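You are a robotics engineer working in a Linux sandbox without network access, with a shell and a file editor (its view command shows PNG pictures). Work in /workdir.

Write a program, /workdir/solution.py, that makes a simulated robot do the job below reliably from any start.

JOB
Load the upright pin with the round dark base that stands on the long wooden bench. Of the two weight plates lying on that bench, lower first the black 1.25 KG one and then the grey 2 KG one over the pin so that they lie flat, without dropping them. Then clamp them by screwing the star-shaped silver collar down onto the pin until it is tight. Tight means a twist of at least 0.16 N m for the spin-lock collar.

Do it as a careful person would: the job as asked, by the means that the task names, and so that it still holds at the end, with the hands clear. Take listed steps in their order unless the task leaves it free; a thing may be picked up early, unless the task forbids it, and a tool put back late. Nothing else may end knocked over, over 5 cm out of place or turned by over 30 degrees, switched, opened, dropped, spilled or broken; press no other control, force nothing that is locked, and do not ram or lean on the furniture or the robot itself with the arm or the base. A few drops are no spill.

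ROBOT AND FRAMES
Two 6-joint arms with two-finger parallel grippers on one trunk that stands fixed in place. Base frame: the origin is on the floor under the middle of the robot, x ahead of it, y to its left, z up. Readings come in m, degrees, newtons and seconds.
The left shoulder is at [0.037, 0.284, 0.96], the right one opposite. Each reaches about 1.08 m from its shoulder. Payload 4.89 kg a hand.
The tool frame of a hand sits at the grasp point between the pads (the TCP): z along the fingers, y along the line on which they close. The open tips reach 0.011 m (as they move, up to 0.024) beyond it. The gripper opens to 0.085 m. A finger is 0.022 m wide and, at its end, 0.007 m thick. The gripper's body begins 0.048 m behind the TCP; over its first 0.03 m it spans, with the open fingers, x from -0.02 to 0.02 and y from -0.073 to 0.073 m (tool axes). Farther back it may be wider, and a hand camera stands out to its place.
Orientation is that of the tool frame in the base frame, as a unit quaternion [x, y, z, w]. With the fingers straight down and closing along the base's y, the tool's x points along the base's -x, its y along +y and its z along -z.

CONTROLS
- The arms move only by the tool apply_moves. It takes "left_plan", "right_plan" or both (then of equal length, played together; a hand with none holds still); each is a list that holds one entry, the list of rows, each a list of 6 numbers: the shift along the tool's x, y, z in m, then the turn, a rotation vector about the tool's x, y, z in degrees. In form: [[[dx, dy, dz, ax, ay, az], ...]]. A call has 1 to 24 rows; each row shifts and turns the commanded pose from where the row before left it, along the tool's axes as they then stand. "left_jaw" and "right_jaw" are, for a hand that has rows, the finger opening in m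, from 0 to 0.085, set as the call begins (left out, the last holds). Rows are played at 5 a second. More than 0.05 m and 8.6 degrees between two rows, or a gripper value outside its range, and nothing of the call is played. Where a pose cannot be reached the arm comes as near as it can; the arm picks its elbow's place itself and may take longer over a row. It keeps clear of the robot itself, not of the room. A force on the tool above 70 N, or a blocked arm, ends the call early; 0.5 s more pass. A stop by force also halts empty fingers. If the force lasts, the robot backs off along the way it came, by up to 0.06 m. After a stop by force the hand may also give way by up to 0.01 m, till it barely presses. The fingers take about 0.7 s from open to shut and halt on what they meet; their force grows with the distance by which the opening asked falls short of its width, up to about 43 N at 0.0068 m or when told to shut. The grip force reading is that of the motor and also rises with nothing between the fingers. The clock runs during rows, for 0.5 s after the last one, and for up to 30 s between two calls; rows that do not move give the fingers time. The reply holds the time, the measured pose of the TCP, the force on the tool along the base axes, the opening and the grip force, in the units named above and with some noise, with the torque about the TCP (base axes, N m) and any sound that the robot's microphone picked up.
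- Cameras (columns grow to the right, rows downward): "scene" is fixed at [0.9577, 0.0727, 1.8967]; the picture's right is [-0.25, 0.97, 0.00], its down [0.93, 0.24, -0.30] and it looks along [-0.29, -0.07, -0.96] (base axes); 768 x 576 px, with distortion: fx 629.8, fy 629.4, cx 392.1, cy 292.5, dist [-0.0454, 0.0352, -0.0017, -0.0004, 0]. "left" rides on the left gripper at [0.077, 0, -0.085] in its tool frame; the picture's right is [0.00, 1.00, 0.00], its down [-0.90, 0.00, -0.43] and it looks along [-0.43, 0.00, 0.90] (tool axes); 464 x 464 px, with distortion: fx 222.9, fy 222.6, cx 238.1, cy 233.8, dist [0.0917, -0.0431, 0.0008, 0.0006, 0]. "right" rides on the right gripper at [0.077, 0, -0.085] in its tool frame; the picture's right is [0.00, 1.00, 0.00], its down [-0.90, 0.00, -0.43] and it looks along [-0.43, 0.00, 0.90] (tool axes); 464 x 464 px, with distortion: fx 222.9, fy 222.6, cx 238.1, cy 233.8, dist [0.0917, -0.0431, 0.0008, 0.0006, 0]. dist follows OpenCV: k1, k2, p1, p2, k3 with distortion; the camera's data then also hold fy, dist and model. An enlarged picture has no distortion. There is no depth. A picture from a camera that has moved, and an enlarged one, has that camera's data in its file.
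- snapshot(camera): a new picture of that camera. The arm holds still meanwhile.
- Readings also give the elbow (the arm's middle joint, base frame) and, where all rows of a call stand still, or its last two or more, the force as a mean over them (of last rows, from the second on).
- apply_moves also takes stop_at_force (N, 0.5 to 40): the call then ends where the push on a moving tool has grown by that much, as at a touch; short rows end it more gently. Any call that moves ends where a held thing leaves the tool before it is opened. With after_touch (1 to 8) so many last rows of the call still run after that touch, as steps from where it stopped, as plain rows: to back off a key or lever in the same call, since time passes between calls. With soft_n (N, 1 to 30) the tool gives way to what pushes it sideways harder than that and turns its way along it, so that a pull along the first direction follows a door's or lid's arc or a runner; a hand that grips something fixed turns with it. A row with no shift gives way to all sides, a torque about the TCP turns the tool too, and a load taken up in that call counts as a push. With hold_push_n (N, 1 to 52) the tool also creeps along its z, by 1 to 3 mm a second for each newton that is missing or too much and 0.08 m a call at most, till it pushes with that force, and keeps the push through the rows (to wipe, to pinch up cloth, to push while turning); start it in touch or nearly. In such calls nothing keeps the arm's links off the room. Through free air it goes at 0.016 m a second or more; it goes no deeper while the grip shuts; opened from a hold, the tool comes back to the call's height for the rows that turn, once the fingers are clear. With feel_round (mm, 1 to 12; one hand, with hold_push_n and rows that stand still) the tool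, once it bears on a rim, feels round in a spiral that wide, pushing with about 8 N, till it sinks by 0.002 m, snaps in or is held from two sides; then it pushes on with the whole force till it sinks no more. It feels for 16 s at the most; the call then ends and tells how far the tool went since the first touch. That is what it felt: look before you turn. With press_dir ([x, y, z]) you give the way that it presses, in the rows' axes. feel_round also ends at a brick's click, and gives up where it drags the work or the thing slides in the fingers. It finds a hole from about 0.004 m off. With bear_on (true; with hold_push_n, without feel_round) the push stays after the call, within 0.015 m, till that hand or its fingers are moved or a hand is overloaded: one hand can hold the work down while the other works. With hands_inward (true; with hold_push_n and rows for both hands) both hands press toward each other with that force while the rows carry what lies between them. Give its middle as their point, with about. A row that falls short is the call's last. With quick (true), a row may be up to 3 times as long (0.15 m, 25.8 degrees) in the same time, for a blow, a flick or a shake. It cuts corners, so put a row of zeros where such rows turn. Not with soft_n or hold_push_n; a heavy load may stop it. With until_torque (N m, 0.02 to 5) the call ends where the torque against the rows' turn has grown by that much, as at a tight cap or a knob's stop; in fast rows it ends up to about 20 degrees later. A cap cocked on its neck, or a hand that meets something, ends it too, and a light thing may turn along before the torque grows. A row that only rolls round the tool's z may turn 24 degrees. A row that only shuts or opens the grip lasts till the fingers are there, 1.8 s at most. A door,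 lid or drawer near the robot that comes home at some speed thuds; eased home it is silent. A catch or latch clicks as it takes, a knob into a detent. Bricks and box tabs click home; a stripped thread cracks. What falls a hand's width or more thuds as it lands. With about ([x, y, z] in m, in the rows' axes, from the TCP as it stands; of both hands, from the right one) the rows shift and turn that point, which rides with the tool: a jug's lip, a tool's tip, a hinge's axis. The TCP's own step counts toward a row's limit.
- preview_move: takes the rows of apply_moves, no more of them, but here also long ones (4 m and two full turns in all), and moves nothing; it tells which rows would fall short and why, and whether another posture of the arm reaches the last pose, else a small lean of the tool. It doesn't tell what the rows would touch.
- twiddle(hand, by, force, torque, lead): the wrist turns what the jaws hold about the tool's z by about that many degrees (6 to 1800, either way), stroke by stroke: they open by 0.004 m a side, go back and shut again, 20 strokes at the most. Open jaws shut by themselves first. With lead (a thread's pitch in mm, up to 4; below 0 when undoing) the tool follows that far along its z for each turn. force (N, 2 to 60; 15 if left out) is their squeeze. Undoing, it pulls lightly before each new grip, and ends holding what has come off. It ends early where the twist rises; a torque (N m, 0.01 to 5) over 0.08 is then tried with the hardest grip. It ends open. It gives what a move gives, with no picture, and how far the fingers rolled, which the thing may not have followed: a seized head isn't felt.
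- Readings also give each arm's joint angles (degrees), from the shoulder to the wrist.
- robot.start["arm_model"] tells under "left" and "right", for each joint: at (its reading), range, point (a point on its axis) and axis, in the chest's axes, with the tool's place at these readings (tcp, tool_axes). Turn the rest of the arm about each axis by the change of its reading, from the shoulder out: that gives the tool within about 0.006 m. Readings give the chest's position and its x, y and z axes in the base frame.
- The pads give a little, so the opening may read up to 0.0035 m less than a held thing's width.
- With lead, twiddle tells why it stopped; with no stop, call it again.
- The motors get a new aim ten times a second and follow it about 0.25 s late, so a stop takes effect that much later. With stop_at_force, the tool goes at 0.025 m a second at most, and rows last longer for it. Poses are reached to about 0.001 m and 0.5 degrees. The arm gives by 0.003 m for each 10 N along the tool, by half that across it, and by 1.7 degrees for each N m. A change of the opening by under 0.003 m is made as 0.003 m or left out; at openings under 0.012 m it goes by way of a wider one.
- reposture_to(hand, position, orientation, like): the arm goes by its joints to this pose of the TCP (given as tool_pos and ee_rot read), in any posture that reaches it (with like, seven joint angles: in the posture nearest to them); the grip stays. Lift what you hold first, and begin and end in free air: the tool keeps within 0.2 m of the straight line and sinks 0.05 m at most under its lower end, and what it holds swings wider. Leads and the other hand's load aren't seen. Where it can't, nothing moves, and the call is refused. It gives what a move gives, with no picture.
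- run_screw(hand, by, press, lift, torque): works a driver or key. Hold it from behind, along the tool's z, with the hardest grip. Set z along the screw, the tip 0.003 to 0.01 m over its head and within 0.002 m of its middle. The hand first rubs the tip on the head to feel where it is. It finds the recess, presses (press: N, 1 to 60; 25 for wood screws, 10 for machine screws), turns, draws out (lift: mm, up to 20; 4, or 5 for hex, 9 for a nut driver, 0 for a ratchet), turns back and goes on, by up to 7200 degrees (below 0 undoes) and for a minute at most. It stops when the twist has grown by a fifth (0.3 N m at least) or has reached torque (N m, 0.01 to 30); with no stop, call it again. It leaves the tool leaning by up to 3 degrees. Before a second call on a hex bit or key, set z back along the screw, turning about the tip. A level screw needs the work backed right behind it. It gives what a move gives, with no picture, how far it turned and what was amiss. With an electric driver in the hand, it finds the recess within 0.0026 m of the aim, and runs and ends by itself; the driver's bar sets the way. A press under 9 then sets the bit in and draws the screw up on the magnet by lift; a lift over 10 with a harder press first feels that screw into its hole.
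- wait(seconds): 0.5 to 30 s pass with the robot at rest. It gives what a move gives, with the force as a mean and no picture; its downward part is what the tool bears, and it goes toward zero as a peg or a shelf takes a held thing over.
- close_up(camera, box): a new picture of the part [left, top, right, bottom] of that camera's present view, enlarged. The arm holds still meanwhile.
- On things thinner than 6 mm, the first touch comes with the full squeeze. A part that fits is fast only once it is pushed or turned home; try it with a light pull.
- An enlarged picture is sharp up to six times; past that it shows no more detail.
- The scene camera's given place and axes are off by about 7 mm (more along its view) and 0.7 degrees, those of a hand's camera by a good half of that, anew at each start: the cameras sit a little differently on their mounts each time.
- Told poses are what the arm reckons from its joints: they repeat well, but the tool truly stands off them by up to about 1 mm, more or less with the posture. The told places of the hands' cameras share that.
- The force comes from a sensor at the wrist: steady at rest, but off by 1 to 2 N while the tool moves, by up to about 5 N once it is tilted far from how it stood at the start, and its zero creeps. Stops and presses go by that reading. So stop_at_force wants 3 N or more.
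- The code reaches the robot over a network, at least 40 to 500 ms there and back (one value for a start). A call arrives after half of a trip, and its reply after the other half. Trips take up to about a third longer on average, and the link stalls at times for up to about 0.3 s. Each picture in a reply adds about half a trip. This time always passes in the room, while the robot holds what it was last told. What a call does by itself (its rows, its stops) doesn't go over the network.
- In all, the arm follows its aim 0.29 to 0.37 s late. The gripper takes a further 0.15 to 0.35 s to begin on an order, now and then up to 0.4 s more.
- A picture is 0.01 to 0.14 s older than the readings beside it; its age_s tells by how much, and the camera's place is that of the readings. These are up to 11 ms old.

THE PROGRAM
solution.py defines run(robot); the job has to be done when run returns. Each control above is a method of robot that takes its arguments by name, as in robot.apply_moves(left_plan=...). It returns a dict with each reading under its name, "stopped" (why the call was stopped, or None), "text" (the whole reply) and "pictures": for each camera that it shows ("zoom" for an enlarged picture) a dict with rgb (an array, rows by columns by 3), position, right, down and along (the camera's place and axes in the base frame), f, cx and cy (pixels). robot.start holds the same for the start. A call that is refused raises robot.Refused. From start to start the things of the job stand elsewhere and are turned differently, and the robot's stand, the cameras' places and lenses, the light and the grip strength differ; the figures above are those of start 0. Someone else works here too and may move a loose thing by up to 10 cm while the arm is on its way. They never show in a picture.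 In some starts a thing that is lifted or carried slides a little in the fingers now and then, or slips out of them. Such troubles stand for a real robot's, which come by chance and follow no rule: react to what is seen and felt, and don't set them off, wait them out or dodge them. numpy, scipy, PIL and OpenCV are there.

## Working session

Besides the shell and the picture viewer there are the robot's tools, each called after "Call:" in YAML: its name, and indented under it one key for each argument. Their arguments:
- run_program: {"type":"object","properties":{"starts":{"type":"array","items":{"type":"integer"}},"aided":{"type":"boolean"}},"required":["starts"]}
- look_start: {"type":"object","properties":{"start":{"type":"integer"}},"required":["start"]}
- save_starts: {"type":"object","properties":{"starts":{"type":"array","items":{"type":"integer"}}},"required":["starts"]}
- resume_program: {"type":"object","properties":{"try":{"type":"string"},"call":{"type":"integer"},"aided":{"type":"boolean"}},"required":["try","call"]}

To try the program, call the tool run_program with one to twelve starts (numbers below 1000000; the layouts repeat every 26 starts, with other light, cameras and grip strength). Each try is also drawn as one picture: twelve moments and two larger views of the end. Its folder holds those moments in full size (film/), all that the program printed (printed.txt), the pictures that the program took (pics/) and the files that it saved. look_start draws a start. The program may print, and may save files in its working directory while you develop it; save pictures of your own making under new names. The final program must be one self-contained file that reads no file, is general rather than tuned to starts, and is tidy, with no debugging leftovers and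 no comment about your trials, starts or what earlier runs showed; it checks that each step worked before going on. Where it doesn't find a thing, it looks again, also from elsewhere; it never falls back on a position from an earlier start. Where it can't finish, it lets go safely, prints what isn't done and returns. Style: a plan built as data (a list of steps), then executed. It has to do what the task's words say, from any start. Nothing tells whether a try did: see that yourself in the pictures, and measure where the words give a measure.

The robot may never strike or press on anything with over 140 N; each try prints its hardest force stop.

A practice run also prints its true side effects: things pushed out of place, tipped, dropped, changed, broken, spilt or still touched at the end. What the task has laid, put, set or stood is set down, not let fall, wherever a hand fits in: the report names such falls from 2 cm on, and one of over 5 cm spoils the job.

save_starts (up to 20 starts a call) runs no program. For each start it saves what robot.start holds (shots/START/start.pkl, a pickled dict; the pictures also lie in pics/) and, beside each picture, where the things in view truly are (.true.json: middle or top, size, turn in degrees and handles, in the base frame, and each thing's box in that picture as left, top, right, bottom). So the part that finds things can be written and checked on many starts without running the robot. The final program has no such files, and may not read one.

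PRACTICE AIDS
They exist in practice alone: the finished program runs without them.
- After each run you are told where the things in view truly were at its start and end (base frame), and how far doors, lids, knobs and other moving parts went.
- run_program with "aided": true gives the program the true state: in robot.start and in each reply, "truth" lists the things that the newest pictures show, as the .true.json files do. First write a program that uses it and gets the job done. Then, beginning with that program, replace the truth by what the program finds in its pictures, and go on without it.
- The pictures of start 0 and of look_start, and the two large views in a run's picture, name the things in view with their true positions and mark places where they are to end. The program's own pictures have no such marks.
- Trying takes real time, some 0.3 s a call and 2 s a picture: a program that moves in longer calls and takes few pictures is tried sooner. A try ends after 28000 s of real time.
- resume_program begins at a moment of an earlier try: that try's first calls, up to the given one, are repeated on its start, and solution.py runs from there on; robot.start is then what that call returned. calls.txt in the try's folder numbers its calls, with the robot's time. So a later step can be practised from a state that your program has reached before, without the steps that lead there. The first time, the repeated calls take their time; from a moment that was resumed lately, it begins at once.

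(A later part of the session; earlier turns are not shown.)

View /workdir/v/a.png

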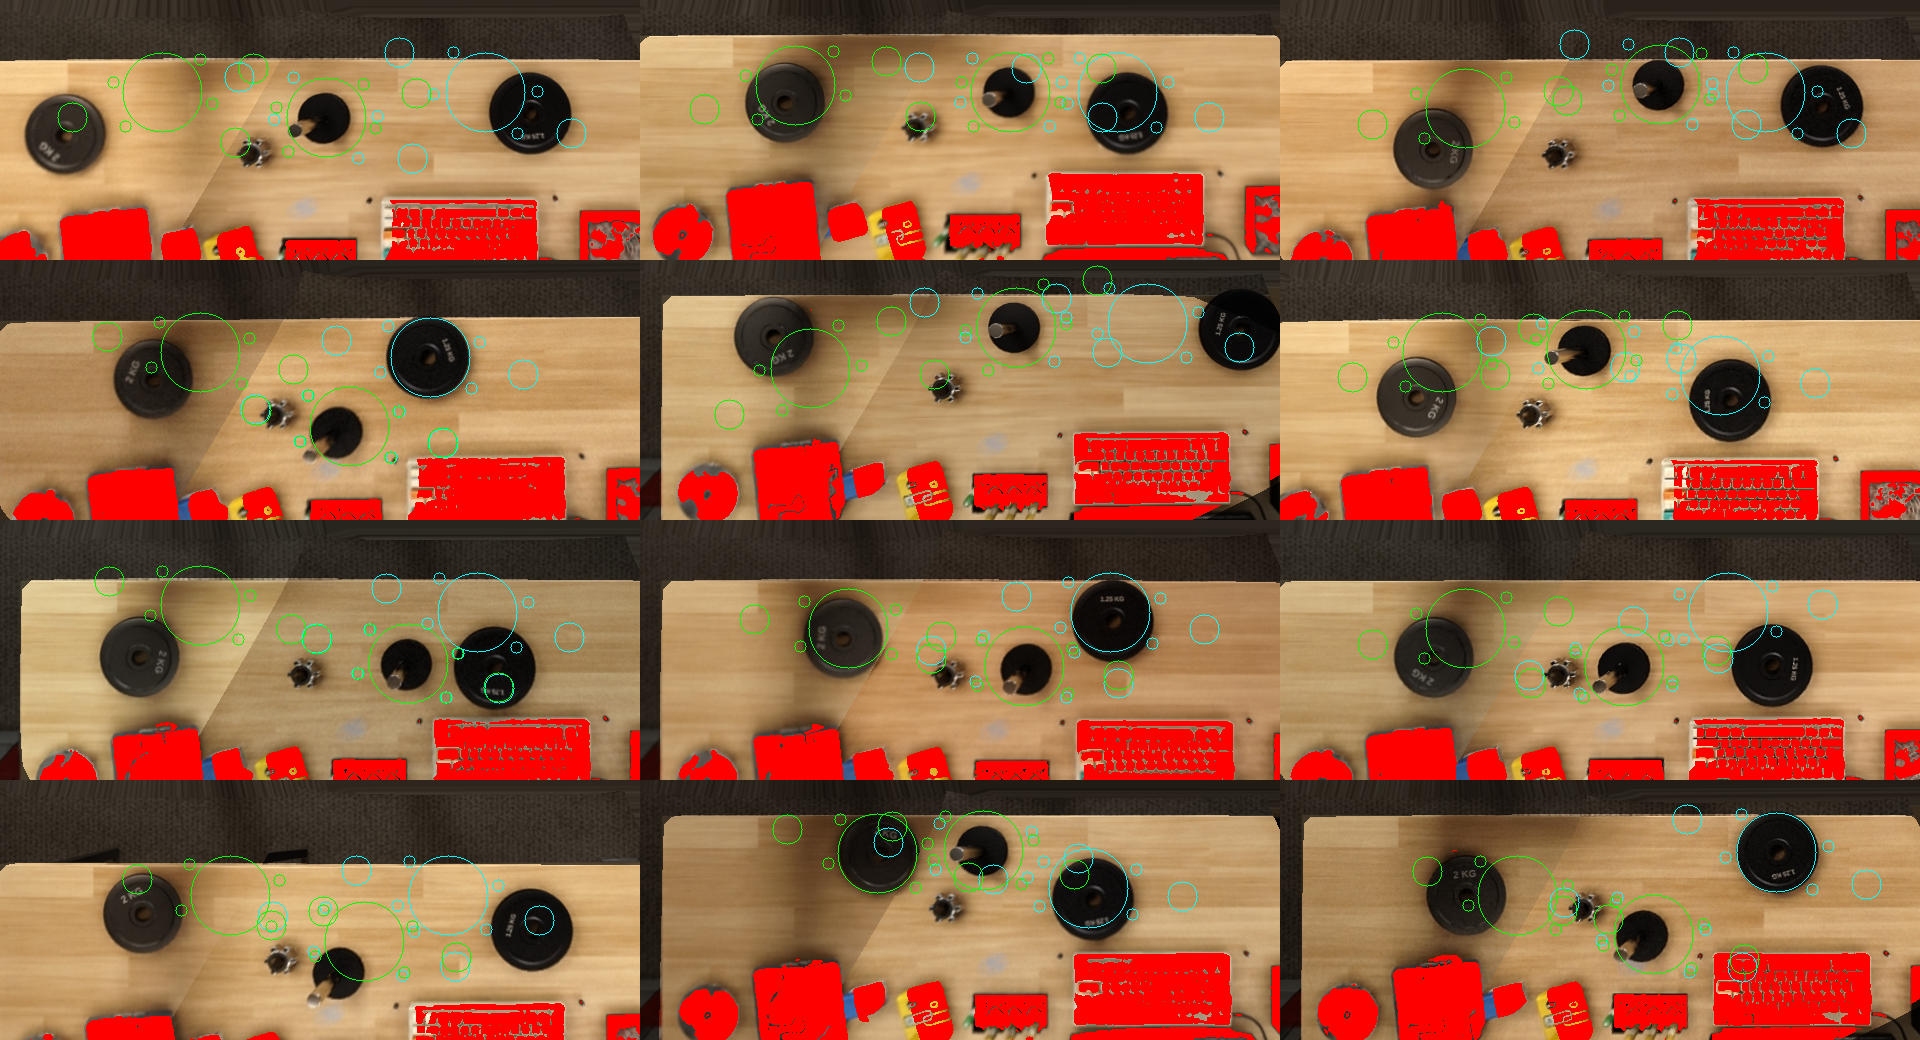

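```bash
cd /workdir && ls -la . src dev
```

```text
.:
total 68
drwxr-xr-x  9 agent agent  4096 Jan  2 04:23 .
drwxr-xr-x 22 root  root   4096 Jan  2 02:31 ..
drwxr-xr-x  2 agent agent  4096 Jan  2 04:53 dev
drwxr-xr-x  2 agent agent  4096 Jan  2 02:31 pics
drwxr-xr-x 25 agent agent  4096 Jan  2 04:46 runs
drwxr-xr-x 28 agent agent  4096 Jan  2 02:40 shots
-rw-r--r--  1 agent agent 25529 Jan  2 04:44 solution.py
drwxr-xr-x  2 agent agent  4096 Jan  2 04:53 src
drwxr-xr-x  3 agent agent  4096 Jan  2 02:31 start0
drwxr-xr-x  2 agent agent  4096 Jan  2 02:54 v

dev:
total 61632
drwxr-xr-x 2 agent agent     4096 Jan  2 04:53 .
drwxr-xr-x 9 agent agent     4096 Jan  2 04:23 ..
-rw-r--r-- 1 agent agent      401 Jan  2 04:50 base.py
-rw-r--r-- 1 agent agent     2507 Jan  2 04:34 c1.py
-rw-r--r-- 1 agent agent     1918 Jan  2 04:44 c2.py
-rw-r--r-- 1 agent agent     1926 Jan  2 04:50 cal.pkl
-rw-r--r-- 1 agent agent      868 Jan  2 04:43 draw.py
-rw-r--r-- 1 agent agent     1433 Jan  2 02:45 e1.py
-rw-r--r-- 1 agent agent     1194 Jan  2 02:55 e2.py
-rw-r--r-- 1 agent agent     3021 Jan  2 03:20 e3.py
-rw-r--r-- 1 agent agent      911 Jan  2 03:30 e4.py
-rw-r--r-- 1 agent agent     2498 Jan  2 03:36 e5.py
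-rw-r--r-- 1 agent agent     3944 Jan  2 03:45 e6.py
-rw-r--r-- 1 agent agent      113 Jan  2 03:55 e7.py
-rw-r--r-- 1 agent agent     1144 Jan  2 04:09 e8.py
-rw-r--r-- 1 agent agent      894 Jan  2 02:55 kin.py
-rw-r--r-- 1 agent agent     3413 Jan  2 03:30 lib.py
-rwxr-xr-x 1 agent agent       84 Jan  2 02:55 mk.sh
-rw-r--r-- 1 agent agent      481 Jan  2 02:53 mont.py
-rw-r--r-- 1 agent agent      175 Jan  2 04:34 pre.py
-rw-r--r-- 1 agent agent 62990838 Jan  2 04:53 rooms.pkl
-rw-r--r-- 1 agent agent     1178 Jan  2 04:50 t_c2.py
-rw-r--r-- 1 agent agent     2047 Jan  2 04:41 t_cal.py
-rw-r--r-- 1 agent agent     1013 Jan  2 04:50 t_over.py
-rw-r--r-- 1 agent agent     1653 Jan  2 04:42 t_prof.py
-rw-r--r-- 1 agent agent     1939 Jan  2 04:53 t_room.py
-rw-r--r-- 1 agent agent     1418 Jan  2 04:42 t_sub.py
-rw-r--r-- 1 agent agent      981 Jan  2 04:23 t_survey.py
-rw-r--r-- 1 agent agent      643 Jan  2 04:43 t_tip.py
-rw-r--r-- 1 agent agent      255 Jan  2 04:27 util.py

src:
total 52
drwxr-xr-x 2 agent agent 4096 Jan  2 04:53 .
drwxr-xr-x 9 agent agent 4096 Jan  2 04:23 ..
-rw-r--r-- 1 agent agent 1456 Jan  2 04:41 a_head.py
-rw-r--r-- 1 agent agent 4499 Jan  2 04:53 b_view.py
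-rw-r--r-- 1 agent agent 6392 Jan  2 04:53 c_rig.py
-rw-r--r-- 1 agent agent 8213 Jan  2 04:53 d_fit.py
-rw-r--r-- 1 agent agent 9307 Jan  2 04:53 e_room.py
```

```bash
cd /workdir && cat src/a_head.py src/b_view.py src/c_rig.py
```

```text
"""Load two weight plates onto the pin and clamp them with the spin-lock collar.

The scene camera finds the things and the free part of the bench; the hand cameras,
calibrated on the pin's base, measure each thing just before it is handled. A plate is
wider than a gripper opens, so it is carried pressed between both open hands.
"""
from collections import namedtuple
from copy import copy

import cv2
import numpy as np
from scipy import ndimage
from scipy.optimize import least_squares
from scipy.spatial.transform import Rotation

HANDS = ("left", "right")
UP = np.array([0.0, 0.0, 1.0])

# The things (m, N). An outline is a list of (radius, height over the thing's foot).
BENCH_HEIGHT = 0.78
BASE_HEIGHT, PIN_HEIGHT, PIN_RADIUS = 0.010, 0.078, 0.0125
PLATE_HEIGHT, HOLE_RADIUS = 0.020, 0.015
COLLAR_HEIGHT, COLLAR_PITCH = 0.022, 0.006
RADIUS = {"pin": 0.050, "black": 0.080, "grey": 0.078, "collar": 0.032}
WEIGHT = {"black": 12.3, "grey": 19.6}
PLATES = ("black", "grey")


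class Setback(Exception):
    """A step did not work out; it may be tried again after a new look."""


def heading(degrees):
    """The level unit vector(s) at this angle from the base's x."""
    a = np.radians(degrees)
    return np.stack([np.cos(a), np.sin(a), np.zeros_like(a)], -1)


def at_height(xy, z):
    return np.array([xy[0], xy[1], z], float)


def apart(a, b):
    """Level distance between two points."""
    return float(np.hypot(a[0] - b[0], a[1] - b[1]))


# ---------------------------------------------------------------- pictures

class View:
    """A picture with its camera."""

    def __init__(self, picture):
        self.rgb = np.asarray(picture["rgb"], np.float32)
        self.origin = np.array(picture["position"], float)
        axes = np.column_stack([picture["right"], picture["down"], picture["along"]])
        self.axes = Rotation.from_matrix(axes).as_matrix()
        self.focal = np.array([picture["f"], picture.get("fy", picture["f"])])
        self.centre = np.array([picture["cx"], picture["cy"]])
        self.dist = picture.get("dist")

    def project(self, points):
        local = (np.asarray(points) - self.origin) @ self.axes
        depth = np.maximum(local[..., 2], 1e-3)
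        x, y = np.clip(local[..., 0] / depth, -1.6, 1.6), np.clip(local[..., 1] / depth, -1.6, 1.6)
        if self.dist is not None:
            k1, k2, p1, p2, k3 = self.dist
            r2 = np.minimum(x * x + y * y, 2.5)
            gain = 1 + r2 * (k1 + r2 * (k2 + r2 * k3))
            x, y = (x * gain + 2 * p1 * x * y + p2 * (r2 + 2 * x * x),
                    y * gain + p1 * (r2 + 2 * y * y) + 2 * p2 * x * y)
        return np.stack([x, y], -1) * self.focal + self.centre

    def corrected(self, error):
        """The same picture, with the camera shifted and turned along its own axes."""
        view = copy(self)
        view.origin = self.origin + self.axes @ error[:3]
        view.axes = self.axes @ Rotation.from_rotvec(error[3:]).as_matrix()
        return view

    def scale(self, point):
        """Pixels per metre at a point."""
        return self.focal[0] / max((point - self.origin) @ self.axes[:, 2], 0.02)

    def shows(self, pixels, margin=1):
        size = np.array(self.rgb.shape[1::-1])
        return np.all((pixels >= margin) & (pixels <= size - 1 - margin), -1)

    def sample(self, pixels, image=None):
        """Colours at a 2-D array of pixel places."""
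        pixels = pixels.astype(np.float32)
        return cv2.remap(self.rgb if image is None else image, pixels[..., 0], pixels[..., 1],
                         cv2.INTER_LINEAR, borderMode=cv2.BORDER_REPLICATE)

    def from_above(self, grid, z):
        """The picture laid onto a level grid, and which of its cells are in view."""
        pixels = self.project(grid.points(z))
        return self.sample(pixels), self.shows(pixels)


class Grid:
    """A level raster: rows run along x, columns along y."""

    def __init__(self, middle, half, cell):
        self.cell = cell
        self.corner = np.array(middle[:2], float) - half
        self.shape = tuple(np.round(2 * np.broadcast_to(half, 2) / cell).astype(int) + 1)

    def points(self, z):
        xy = np.moveaxis(np.indices(self.shape), 0, -1) * self.cell + self.corner
        return np.concatenate([xy, np.full(self.shape + (1,), z)], -1)

    def place(self, index):
        return self.corner + np.asarray(index, float) * self.cell

    def index(self, points):
        return np.round((np.asarray(points)[..., :2] - self.corner) / self.cell).astype(int)

    def read(self, layer, points):
        index = np.clip(self.index(points), 0, np.array(self.shape) - 1)
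        return layer[index[..., 0], index[..., 1]]

    def distance_to(self, xy):
        return np.linalg.norm(self.points(0.0)[..., :2] - xy[:2], axis=-1)

    def ring_mean(self, layer, inner, outer):
        """For each cell, the mean of the layer over a ring around it."""
        n = int(outer / self.cell) + 1
        r = np.hypot(*np.mgrid[-n:n + 1, -n:n + 1]) * self.cell
        kernel = ((r >= inner) & (r <= outer)).astype(np.float32)
        return cv2.filter2D(layer.astype(np.float32), -1, kernel / kernel.sum())

    def peaks(self, score, floor, spacing, count):
        """The best places of a score layer, as (score, xy)."""
        found, score = [], score.copy()
        while len(found) < count and score.max() > floor:
            xy = self.place(np.unravel_index(score.argmax(), score.shape))
            found.append((float(score.max()), xy))
            score[self.distance_to(xy) < spacing] = floor
        return found


def shade(rgb):
    return np.log(rgb.mean(-1) + 12.0)


def tint(rgb):
    level = np.log(rgb + 6.0)
    return np.stack([level[..., 0] - level[..., 1], level[..., 1] - level[..., 2]], -1)


def hull(mask):
    corners = cv2.convexHull(cv2.findNonZero(mask.astype(np.uint8)))
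    return cv2.fillConvexPoly(np.zeros(mask.shape, np.uint8), corners, 1).astype(bool)


# ---------------------------------------------------------------- arms

JAW_OPEN = 0.085
MAX_STRETCH, MAX_ROLL = 0.806, 160.0
# The open gripper with its camera, as balls (x, y, z, radius) in the tool frame.
GRIPPER = np.array([(0.0, 0.046, 0.001, 0.012), (0.0, -0.046, 0.001, 0.012),
                    (0.0, 0.052, -0.020, 0.015), (0.0, -0.052, -0.020, 0.015),
                    (0.0, 0.054, -0.050, 0.021), (0.0, -0.054, -0.050, 0.021),
                    (0.0, 0.018, -0.070, 0.025), (0.0, -0.018, -0.070, 0.025),
                    (0.075, 0.0, -0.095, 0.030)])


def unit(v):
    return v / np.linalg.norm(v, axis=-1, keepdims=True)


def dot(a, b):
    return np.sum(a * b, -1)


def bearing(v):
    return np.degrees(np.arctan2(v[..., 1], v[..., 0]))


def wrap(degrees, period=360.0):
    return (degrees + period / 2) % period - period / 2


def tipped(way, tilt):
    """The direction down, tipped by tilt degrees toward the heading way."""
    return heading(way) * np.sin(np.radians(tilt)) - UP * np.cos(np.radians(tilt))


class Pose(namedtuple("Pose", "at yaw along")):
    """A tool pose: fingers down, camera looking toward yaw, then tipped to point along.

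    The fields may be arrays of many poses.
    """

    @classmethod
    def read(cls, position, quaternion):
        _, y, z = Rotation.from_quat(quaternion).as_matrix().T
        level = y + y[2] / (1 - z[2]) * (z - UP)
        return cls(np.array(position, float), float(bearing(level)) - 90.0, z)

    @property
    def axes(self):
        y, z = np.broadcast_arrays(heading(self.yaw + 90.0), self.along)
        y = y - (dot(y, z) / (1 - z[..., 2]))[..., None] * (z - UP)
        return np.stack([np.cross(y, z), y, z], -1)

    def shifted(self, shift):
        return self._replace(at=self.at + shift)

    def at_height(self, z):
        return self.shifted(UP * (z - self.at[2]))

    def balls(self):
        """The middles of the gripper's balls."""
        return self.at[..., None, :] + GRIPPER[:, :3] @ np.swapaxes(self.axes, -1, -2)


def arm_posture(hand, pose):
    """How far the arm is stretched (m) at a pose, and the heading in which it then points."""
    side = 1 if hand == "left" else -1
    wrist = pose.at - 0.242 * pose.along - (0.06, 0.42 * side, 0.96)
    way = bearing(wrist) + side * np.degrees(np.arcsin(0.134 / np.linalg.norm(wrist[..., :2], axis=-1)))
    span = wrist - 0.1 * unit(np.cross(pose.along, heading(way + 90.0)))
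    return np.hypot(dot(span, heading(way)), span[..., 2]), way


def shortfall(hand, pose):
    """By how much (m) a pose lies out of the arm's reach; zero if it is within."""
    stretch, way = arm_posture(hand, pose)
    return np.maximum(stretch - MAX_STRETCH, 0) + (np.abs(wrap(pose.yaw - way)) > MAX_ROLL)


def rows_of(path):
    """The rows of apply_moves that lead through a list of poses."""
    rows = []
    for a, b in zip(path, path[1:]):
        turn = Rotation.from_matrix(a.axes.T @ b.axes).as_rotvec(degrees=True)
        rows.append([float(v) for v in (*((b.at - a.at) @ a.axes), *turn)])
    return rows


class Rig:
    """Moves and feels with the arms. Every move starts from the measured pose."""

    def __init__(self, robot):
        self.robot = robot
        self.reading = robot.start

    def call(self, control, **arguments):
        try:
            reply = getattr(self.robot, control)(**arguments)
        except self.robot.Refused as refusal:
            raise Setback(f"{control} was refused: {refusal}") from refusal
        if "left_tool_pos" in reply:
            self.reading = reply
        return reply

    def pose(self, hand):
        return Pose.read(self.reading[hand + "_tool_pos"], self.reading[hand + "_ee_rot"])

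    def force(self, hand):
        return np.array(self.reading[hand + "_force"], float)

    def moment(self, hand):
        return np.array(self.reading[hand + "_moment"], float)

    def width(self, hand):
        return self.reading[hand + "_width"]

    def play(self, rows, jaw=None, rest=0, **options):
        """Play one call's rows for each hand. Tells whether a stop that was asked for ended it."""
        for hand, plan in rows.items():
            options[hand + "_plan"] = [plan + [[0.0] * 6] * rest]
            if jaw is not None:
                options[hand + "_jaw"] = jaw
        stopped = self.call("apply_moves", **options)["stopped"]
        if stopped and not ("stop_at_force" in options or "until_torque" in options):
            raise Setback(stopped)
        return bool(stopped)

    def follow(self, paths, **options):
        """Lead each hand through its list of poses. Tells whether a stop ended the way."""
        for first in range(0, len(next(iter(paths.values()))), 20):
            parts = {hand: path[first:first + 20] for hand, path in paths.items()}
            if self.play({h: rows_of([self.pose(h)] + part) for h, part in parts.items()}, **options):
                return True
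            if any(np.linalg.norm(self.pose(h).at - part[-1].at) > 0.012 for h, part in parts.items()):
                raise Setback("an arm fell short of its aim")
        return False

    def move(self, aims, step=0.035, **options):
        """Move each hand straight to its aim. Tells whether a stop ended the way."""
        ends, count = {}, 1
        for hand, aim in aims.items():
            a, b = (p._replace(yaw=way + wrap(p.yaw - way))
                    for p in (self.pose(hand), aim) for way in [arm_posture(hand, p)[1]])
            turn = abs(b.yaw - a.yaw) + np.degrees(np.linalg.norm(b.along - a.along))
            count = max(count, int(np.linalg.norm(b.at - a.at) / step) + 1, int(turn / 7.0) + 1)
            ends[hand] = a, b
        shares = np.arange(1, count + 1) / count
        return self.follow({hand: [Pose(a.at + s * (b.at - a.at), a.yaw + s * (b.yaw - a.yaw),
                                        unit(a.along + s * (b.along - a.along))) for s in shares]
                            for hand, (a, b) in ends.items()}, **options)

    def settle(self, aims):
        """Take out what a move has left of the way, and come to rest."""
        for _ in range(4):
            self.move(aims, rest=2)
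            if all(np.linalg.norm(self.pose(h).at - aim.at) < 0.0005 for h, aim in aims.items()):
                break

    def jaws(self, hands, opening):
        self.play({hand: [] for hand in hands}, jaw=opening, rest=6)
```

```bash
cd /workdir && cat src/d_fit.py src/e_room.py
```

```text
# ---------------------------------------------------------------- measuring

# A shape is made of circles (radius, height over the thing's foot). Its tone tells whether its
# outline is darker (1) or brighter (-1) inside; with tone 0 the circles themselves are edges.
Shape = namedtuple("Shape", "circles tone")
Edges = namedtuple("Edges", "view offsets normals pixels")

TIP = Shape([(0.0123, PIN_HEIGHT - 0.0007)], -1)
COLLAR = Shape([(0.0134, COLLAR_HEIGHT), (0.0196, COLLAR_HEIGHT)], 0)
BASE = Shape([(RADIUS["pin"] - 0.0005, 0.0), (RADIUS["pin"] - 0.0005, BASE_HEIGHT)], 1)


def plate_shape(name, lift=0.0):
    return Shape([(RADIUS[name] - inset, lift + share * PLATE_HEIGHT)
                  for inset, share in ((0.0022, 0.07), (0.0002, 0.5), (0.0022, 0.93))], 1)


def seat_height(count):
    """How high over the bench the next thing comes to lie on a pin with so many plates."""
    return BASE_HEIGHT + count * PLATE_HEIGHT


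def stack_shape(count):
    """The outline of the pin with so many plates on it."""
    plates = [plate_shape(name, seat_height(i)) for i, name in enumerate(PLATES[:count])]
    return Shape([circle for shape in plates or [BASE] for circle in shape.circles], 1)


def expected_edges(view, shape, foot):
    """Points of the shape's edges, from its foot, and the edges' normals in the picture."""
    ways = heading(np.arange(0, 360, 5.0))
    circles = np.array([r * ways + z * UP for r, z in shape.circles])
    pixels = view.project(foot + circles)
    if shape.tone:
        normals = ways[:, :2]
        outermost = (pixels.reshape(-1, 2) @ normals.T).argmax(0)
        return circles.reshape(-1, 3)[outermost], normals
    tangents = np.roll(pixels, 1, 1) - np.roll(pixels, -1, 1)
    return circles.reshape(-1, 3), unit(tangents[..., ::-1] * (1, -1)).reshape(-1, 2)


def rise(step, shape):
    """How strongly a change of colour speaks for an edge of the shape."""
    return shape.tone * step[..., 0] if shape.tone else np.abs(step).mean(-1)


def search(views, shape, guess, reach):
    """The place within reach of a guess at which the shape's edges show best."""
    cell = max(reach / 40, 0.03 * shape.circles[0][0])
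    feet = Grid(guess, reach, cell).points(guess[2]).reshape(-1, 1, 3)
    score = np.zeros(len(feet))
    for view in views:
        offsets, normals = (a[::2] for a in expected_edges(view, shape, guess))
        span = max(1.5, cell * view.scale(guess))
        light = np.log(cv2.GaussianBlur(view.rgb, (0, 0), 0.4 * span) + 15.0)
        pixels = view.project(feet + offsets)
        step = view.sample(pixels + span * normals, light) - view.sample(pixels - span * normals, light)
        score += (np.clip(rise(step, shape) / 0.5, 0, 1) * view.shows(pixels)).mean(1)
    return feet[score.argmax(), 0]


def trace(view, shape, foot, window):
    """The edges that the picture shows within window (m) of where the shape's are expected."""
    offsets, normals = expected_edges(view, shape, foot)
    pixels = view.project(foot + offsets)
    half = max(2, int(window * view.scale(foot)))
    across = np.arange(-half - 2, half + 2.1, 0.5)
    profile = view.sample(pixels[:, None] + across[:, None] * normals[:, None])
    slope = rise(ndimage.gaussian_filter1d(np.sqrt(profile), 2.0, axis=1, order=1), shape)
    row, best = np.arange(len(pixels)), slope[:, 4:-4].argmax(1) + 4
    before, peak, after = (slope[row, best + k] for k in (-1, 0, 1))
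    shift = across[best] + 0.25 * np.clip((after - before) / np.maximum(2 * peak - before - after, 1e-6), -1, 1)
    good = (peak > 0.08) & (peak >= np.maximum(before, after)) & view.shows(pixels, half)
    return Edges(view, offsets[good], normals[good], (pixels + shift[:, None] * normals)[good])


def misfit(edges, foot, view=None):
    """How far (m) each traced edge lies from where it would be with the thing at foot."""
    view = view or edges.view
    return dot(edges.pixels - view.project(foot + edges.offsets), edges.normals) / view.scale(foot)


def solve(residuals, count, tolerance):
    """The few small numbers that fit best, with little regard for outliers."""
    return least_squares(residuals, np.zeros(count), loss="soft_l1", f_scale=tolerance, x_scale=0.001).x


def locate(views, shape, guess, reach):
    """Where the shape's foot is, and how much of it (1 for the whole) bears this out."""
    foot = search(views, shape, guess, reach)
    windows = (0.004, 0.003, 0.002) if shape.tone > 0 else (0.0012, 0.0009, 0.0009)
    for window in np.maximum(windows, 2.1 / views[0].scale(foot)):
        traced = [trace(view, shape, foot, window) for view in views]
        if sum(len(edges.pixels) for edges in traced) < 10:
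            return foot, 0.0
        shift = solve(lambda x: np.concatenate([misfit(e, foot + at_height(x, 0)) for e in traced]), 2, window / 4)
        foot = foot + at_height(shift, 0)
    close = sum(np.sum(np.abs(misfit(edges, foot)) < 0.6 * window) for edges in traced)
    return foot, close / len(expected_edges(views[0], shape, foot)[0])


def calibrate(views, shape, guess):
    """The error of a camera's mount, and the foot of a thing, from several views of it."""
    feet, error = [search([view], shape, guess, 0.025) for view in views], np.zeros(6)
    start = np.median(feet, 0)
    for window in (0.005, 0.002, 0.002):
        traced = [trace(view.corrected(error), shape, foot, window) for view, foot in zip(views, feet)]

        def misfits(x):
            return [misfit(edges, start + x[6:9], view.corrected(x[:6])) - x[9] for edges, view in zip(traced, views)]

        doubt = np.array([0.004] * 3 + [0.007] * 3 + [0.1, 0.1, 0.02, 0.0003])
        x = solve(lambda x: np.concatenate(misfits(x) + [0.001 * x / doubt]), 10, 0.0003)
        error, feet = x[:6], [start + x[6:9]] * len(views)
    if min(np.sum(np.abs(m) < 0.0006) for m in misfits(x)) < 36:
        raise Setback("the views of the pin's base do not agree")
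    return error, feet[0]


def lug_heading(view, foot):
    """The heading, modulo 60 degrees, in which one of the collar's lugs points."""
    angles = np.arange(0, 360, 2.0)
    ring = heading(angles) * np.arange(0.024, 0.030, 0.0005)[:, None, None]
    busy = np.sqrt(ndimage.gaussian_gradient_magnitude(shade(view.rgb), 1.5))
    around = view.sample(view.project(foot + ring + UP * 0.015), busy).mean(0)
    return float(np.degrees(np.angle(np.sum(around * np.exp(6j * np.radians(angles)))))) / 6


class Eyes:
    """The hand cameras."""

    def __init__(self, rig):
        self.rig = rig
        self.errors = {}

    def _view(self, hand, picture):
        return View(picture).corrected(self.errors.get(hand, np.zeros(6)))

    def wide(self, hand):
        return self._view(hand, self.rig.call("snapshot", camera=hand)["pictures"][hand])

    def close(self, hand, target, half):
        """An enlarged picture that shows half (m) around a point."""
        start = self.rig.robot.start
        then, now = Pose.read(start[hand + "_tool_pos"], start[hand + "_ee_rot"]), self.rig.pose(hand)
        view, turn = View(start["pictures"][hand]), now.axes @ then.axes.T
        view.origin, view.axes = now.at + turn @ (view.origin - then.at), turn @ view.axes
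        size = min(view.rgb.shape[:2])
        half = min(half * view.scale(target), size / 2 - 2)
        middle = np.clip(view.project(target), half + 1, size - half - 1)
        box = [float(v) for v in (*(middle - half), *(middle + half))]
        return self._view(hand, self.rig.call("close_up", camera=hand, box=box)["pictures"]["zoom"])


def viewpoint(hand, target, distance):
    """A pose within reach that points at a target and lets the camera look steeply down on it."""
    way = arm_posture(hand, Pose(target, 0.0, -UP))[1]
    options = []
    for roll in (0, 70, -70, 110, -110, 140, -140):
        for tilt in (0, 8, 16, 24, 32):
            along = tipped(way, tilt)
            pose = Pose(target - distance * along, way + roll, along)
            sight = unit(target - pose.balls()[-1])
            slant = np.degrees(np.arccos(-sight[2]))
            options.append((1e4 * shortfall(hand, pose) + max(slant, 27.0) + abs(roll) / 30 + tilt / 10, pose))
    return min(options, key=lambda option: option[0])[1]


# ---------------------------------------------------------------- the bench

MAP = Grid((0.85, 0.0), np.array([0.38, 0.86]), 0.002)
Sighting = namedtuple("Sighting", "merit foot brightness")


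def distinct(sightings):
    """The best sighting of each place, best first."""
    kept = []
    for sighting in sorted(sightings, key=lambda s: -s.merit):
        if all(apart(sighting.foot, other.foot) > 0.04 for other in kept):
            kept.append(sighting)
    return kept


class Survey:
    """What a picture from high up shows of the bench: bare wood, and things that lie on it."""

    def __init__(self, view, bench):
        self.view, self.bench = view, bench
        self.rgb, self.seen = view.from_above(MAP, bench)
        self.light = shade(self.rgb)
        self.sharp = ndimage.gaussian_gradient_magnitude(self.light, 0.8) > 0.05
        self.wood = self._bare_wood()
        self.plates = self._discs(plate_shape("grey"), RADIUS["grey"])
        self.bases = self._discs(BASE, RADIUS["pin"])
        self.collars = self._glints()

    def _bare_wood(self):
        smooth = cv2.GaussianBlur(self.rgb, (0, 0), 1.0)
        colour, light = tint(smooth), shade(smooth)
        fine = np.abs(self.light - cv2.GaussianBlur(self.light, (0, 0), 2.5))
        even = self.seen & (cv2.medianBlur(np.clip(fine * 1500, 0, 255).astype(np.uint8), 11) < 30)
        plain = even & (colour.sum(-1) > 0.3) & (light > 4.3)
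        if plain.sum() < 3000:
            raise Setback("the bench is not in view")
        shadow = np.median(light[plain]) - light
        alike = np.linalg.norm(colour - np.median(colour[plain], 0), axis=-1) < 0.2 + 0.2 * np.maximum(shadow, 0)
        alike &= self.seen & (shadow < 0.9)
        core = ndimage.binary_opening(alike & even, iterations=4)
        labels, count = ndimage.label(core)
        sizes = ndimage.sum(core, labels, range(count + 1))
        return alike & ndimage.binary_dilation(hull(sizes[labels] > 0.1 * sizes.max()), iterations=2)

    def _discs(self, shape, radius):
        """Dark round things of a shape."""
        white = np.median(self.light[self.wood])
        dark = MAP.ring_mean(self.seen & (self.light < white - 0.5), 0.5 * radius, 0.9 * radius)
        free = MAP.ring_mean(self.wood, 1.2 * radius, 1.45 * radius)
        found = []
        for _, xy in MAP.peaks(dark * np.sqrt(np.maximum(free, 0)), 0.45, 1.5 * radius, 5):
            foot, merit = locate([self.view], shape, at_height(xy, self.bench), 0.025)
            if merit > 0.7:
                face = np.abs(MAP.distance_to(foot) - 0.65 * radius) < 0.2 * radius
                found.append(Sighting(merit, foot, np.median(self.light[face]) - white))
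        return found

    def _glints(self):
        """Glinting things of the collar's size that lie by themselves."""
        score = MAP.ring_mean(self.sharp, 0.008, 0.019) * MAP.ring_mean(self.sharp, 0.019, 0.029)
        score *= MAP.ring_mean(self.wood & ~self.sharp, 0.040, 0.047)
        slant = 0.6 * COLLAR_HEIGHT / (self.view.origin[2] - self.bench)
        return [Sighting(merit, at_height(xy + slant * (self.view.origin[:2] - xy), self.bench), 0.0)
                for merit, xy in MAP.peaks(score, 0.3, 0.04, 3)]

    def clutter(self, bodies):
        """The cells hidden by other things than these bodies; soft stains and shadows do not count."""
        known, eye = np.zeros(MAP.shape, np.uint8), self.view.origin
        for body in bodies:
            spread = (eye[2] - self.bench) / (eye[2] - body.top)
            ends = (MAP.index(p)[::-1].tolist() for p in (body.at, eye + spread * (body.at - eye)))
            cv2.line(known, *ends, 1, int(2 * (spread * body.radius + 0.009) / MAP.cell))
        other = self.seen & ~self.wood & (known == 0)
        return ndimage.binary_propagation(other & self.sharp, mask=other)


Body = namedtuple("Body", "name at radius top")
MARGIN, CLUTTER_HEIGHT = 0.010, 0.06


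def bodies_of(places, loaded):
    """The things as upright cylinders."""
    sizes = [(name, RADIUS[name], PLATE_HEIGHT) for name in PLATES[loaded:]]
    sizes += [("collar", RADIUS["collar"], COLLAR_HEIGHT), ("pin", PIN_RADIUS, PIN_HEIGHT),
              ("pin", RADIUS["black" if loaded else "pin"], seat_height(loaded))]
    return [Body(name, places[name], radius, places[name][2] + height)
            for name, radius, height in sizes if name in places]


class Room:
    """The free room on the bench."""

    def __init__(self, surveys, bodies):
        self.bench, self.bodies = surveys[0].bench, bodies
        top = hull(np.any([survey.wood for survey in surveys], 0))
        free = np.any([survey.seen & ~survey.clutter(bodies) for survey in surveys], 0)
        self.inside = ndimage.distance_transform_edt(top) * MAP.cell
        self.clear = ndimage.distance_transform_edt(free | (self.inside < 0.012)) * MAP.cell

    def but(self, name, shift=None):
        """The room as it would be with a thing shifted, or gone."""
        room = copy(self)
        room.bodies = [body._replace(at=body.at + shift) if body.name == name else body
                       for body in self.bodies if body.name != name or shift is not None]
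        return room

    def crowding(self, feet, radius):
        """How far (m) upright cylinders with these feet intrude into the margin round other things."""
        gap = np.where(feet[..., 2] < self.bench + CLUTTER_HEIGHT, MAP.read(self.clear, feet) - radius, 1.0)
        for body in self.bodies:
            beside = np.linalg.norm((feet - body.at)[..., :2], axis=-1) - body.radius - radius
            gap = np.where(feet[..., 2] < body.top + 0.002, np.minimum(gap, beside), gap)
        return np.maximum(MARGIN - gap, 0)

    def gripper_crowding(self, pose):
        return self.crowding(pose.balls() - GRIPPER[:, 3:] * UP, GRIPPER[:, 3]).max(-1)

    def way_crowding(self, start, ends, radius):
        """The same for a round thing that is moved straight and low; it has to end well on the bench."""
        shares = np.linspace(0, 1, 13)[:, None, None]
        crowding = self.crowding(start + shares * (ends - start), radius)
        crowding = np.maximum(crowding[1:-1].max(0) - crowding[0], crowding[-1])
        return crowding + np.maximum(0.055 - MAP.read(self.inside, ends), 0)


# ---------------------------------------------------------------- planning

HOVER = 0.110
CLAMP_TILT, CLAMP_GAP, CLAMP_GIVE, CARRY_HEIGHT = 15.0, 0.012, 0.015, 0.086
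Route = namedtuple("Route", "pin spot axis")


def clamp_poses(name, foot, axis, gap):
    """The two open hands at a plate's rim, gap (m) short of touching it, the left one toward axis."""
    tilt = np.radians(CLAMP_TILT)
    corner = 0.011 * (np.cos(tilt) + np.sin(tilt))
    radius = np.sqrt(RADIUS[name] ** 2 - (JAW_OPEN / 2) ** 2) + corner + gap
    return {hand: Pose(foot - radius * heading(yaw) + (corner + 0.003) * UP, yaw, tipped(yaw, CLAMP_TILT))
            for hand, yaw in zip(HANDS, (axis - 180.0, axis))}


def clamp_trouble(room, name, feet, axes):
    """For each foot and axis, what speaks against clamping the plate there (m; MARGIN is too much)."""
    feet, trouble = feet[:, None], 0.0
    high = feet * (1, 1, 0) + UP * (room.bench + CARRY_HEIGHT)
    for hand in HANDS:
        trouble = np.maximum(trouble, room.gripper_crowding(clamp_poses(name, feet, axes, CLAMP_GAP)[hand]))
        for gap, lift in ((-CLAMP_GIVE, 0.0), (CLAMP_GAP, 0.01)):
            trouble = trouble + 20 * shortfall(hand, clamp_poses(name, high + lift * UP, axes, gap)[hand])
    return trouble


def plan_route(room, places, name):
    """Where the pin and the plate have to stand, with least moving, for both hands to load it."""
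    pin, plate, loaded = places["pin"], places[name], PLATES.index(name)
    axes = np.arange(45.0, 136.0, 5.0)
    pins = Grid(pin, 0.18, 0.01).points(pin[2]).reshape(-1, 3)
    spots = np.vstack([plate, Grid((0.8, 0.0), np.array([0.165, 0.39]), 0.015).points(plate[2]).reshape(-1, 3)])
    pin_way, spot_way = np.linalg.norm(pins - pin, axis=-1), np.linalg.norm(spots - plate, axis=-1)
    moved, staged = pin_way > 0.001, spot_way > 0.001

    rest, seats = room.but("pin").but(name), pins + UP * seat_height(loaded)
    at_pin = moved * room.but("pin").way_crowding(pin, pins, RADIUS["black" if loaded else "pin"])
    at_pin = np.maximum(at_pin, rest.crowding(seats, RADIUS[name]))
    at_pin = np.maximum(at_pin[:, None], clamp_trouble(rest, name, seats, axes))
    pin_costs = 40 * at_pin + (moved * (0.3 + 8 * pin_way))[:, None] + 0.0004 * np.abs(axes - 90)

    best = (np.inf, None, None)
    for i in np.argsort(pin_costs.min(1))[:40]:
        if pin_costs[i].min() < best[0]:
            rest = room.but("pin", pins[i] - pin).but(name)
            at_spot = staged * rest.way_crowding(plate, spots, RADIUS[name])
            at_spot = np.maximum(at_spot[:, None], clamp_trouble(rest, name, spots, axes))
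            costs = pin_costs[i] + 40 * at_spot + (staged * (0.05 + 0.3 * spot_way))[:, None]
            j, k = np.unravel_index(costs.argmin(), costs.shape)
            if costs[j, k] < best[0]:
                best = (costs[j, k], max(at_pin[i, k], at_spot[j, k]), Route(pins[i], spots[j], axes[k]))
    if best[1] > MARGIN:
        raise Setback(f"there is no room to take the {name} plate to the pin")
    return best[2]
```

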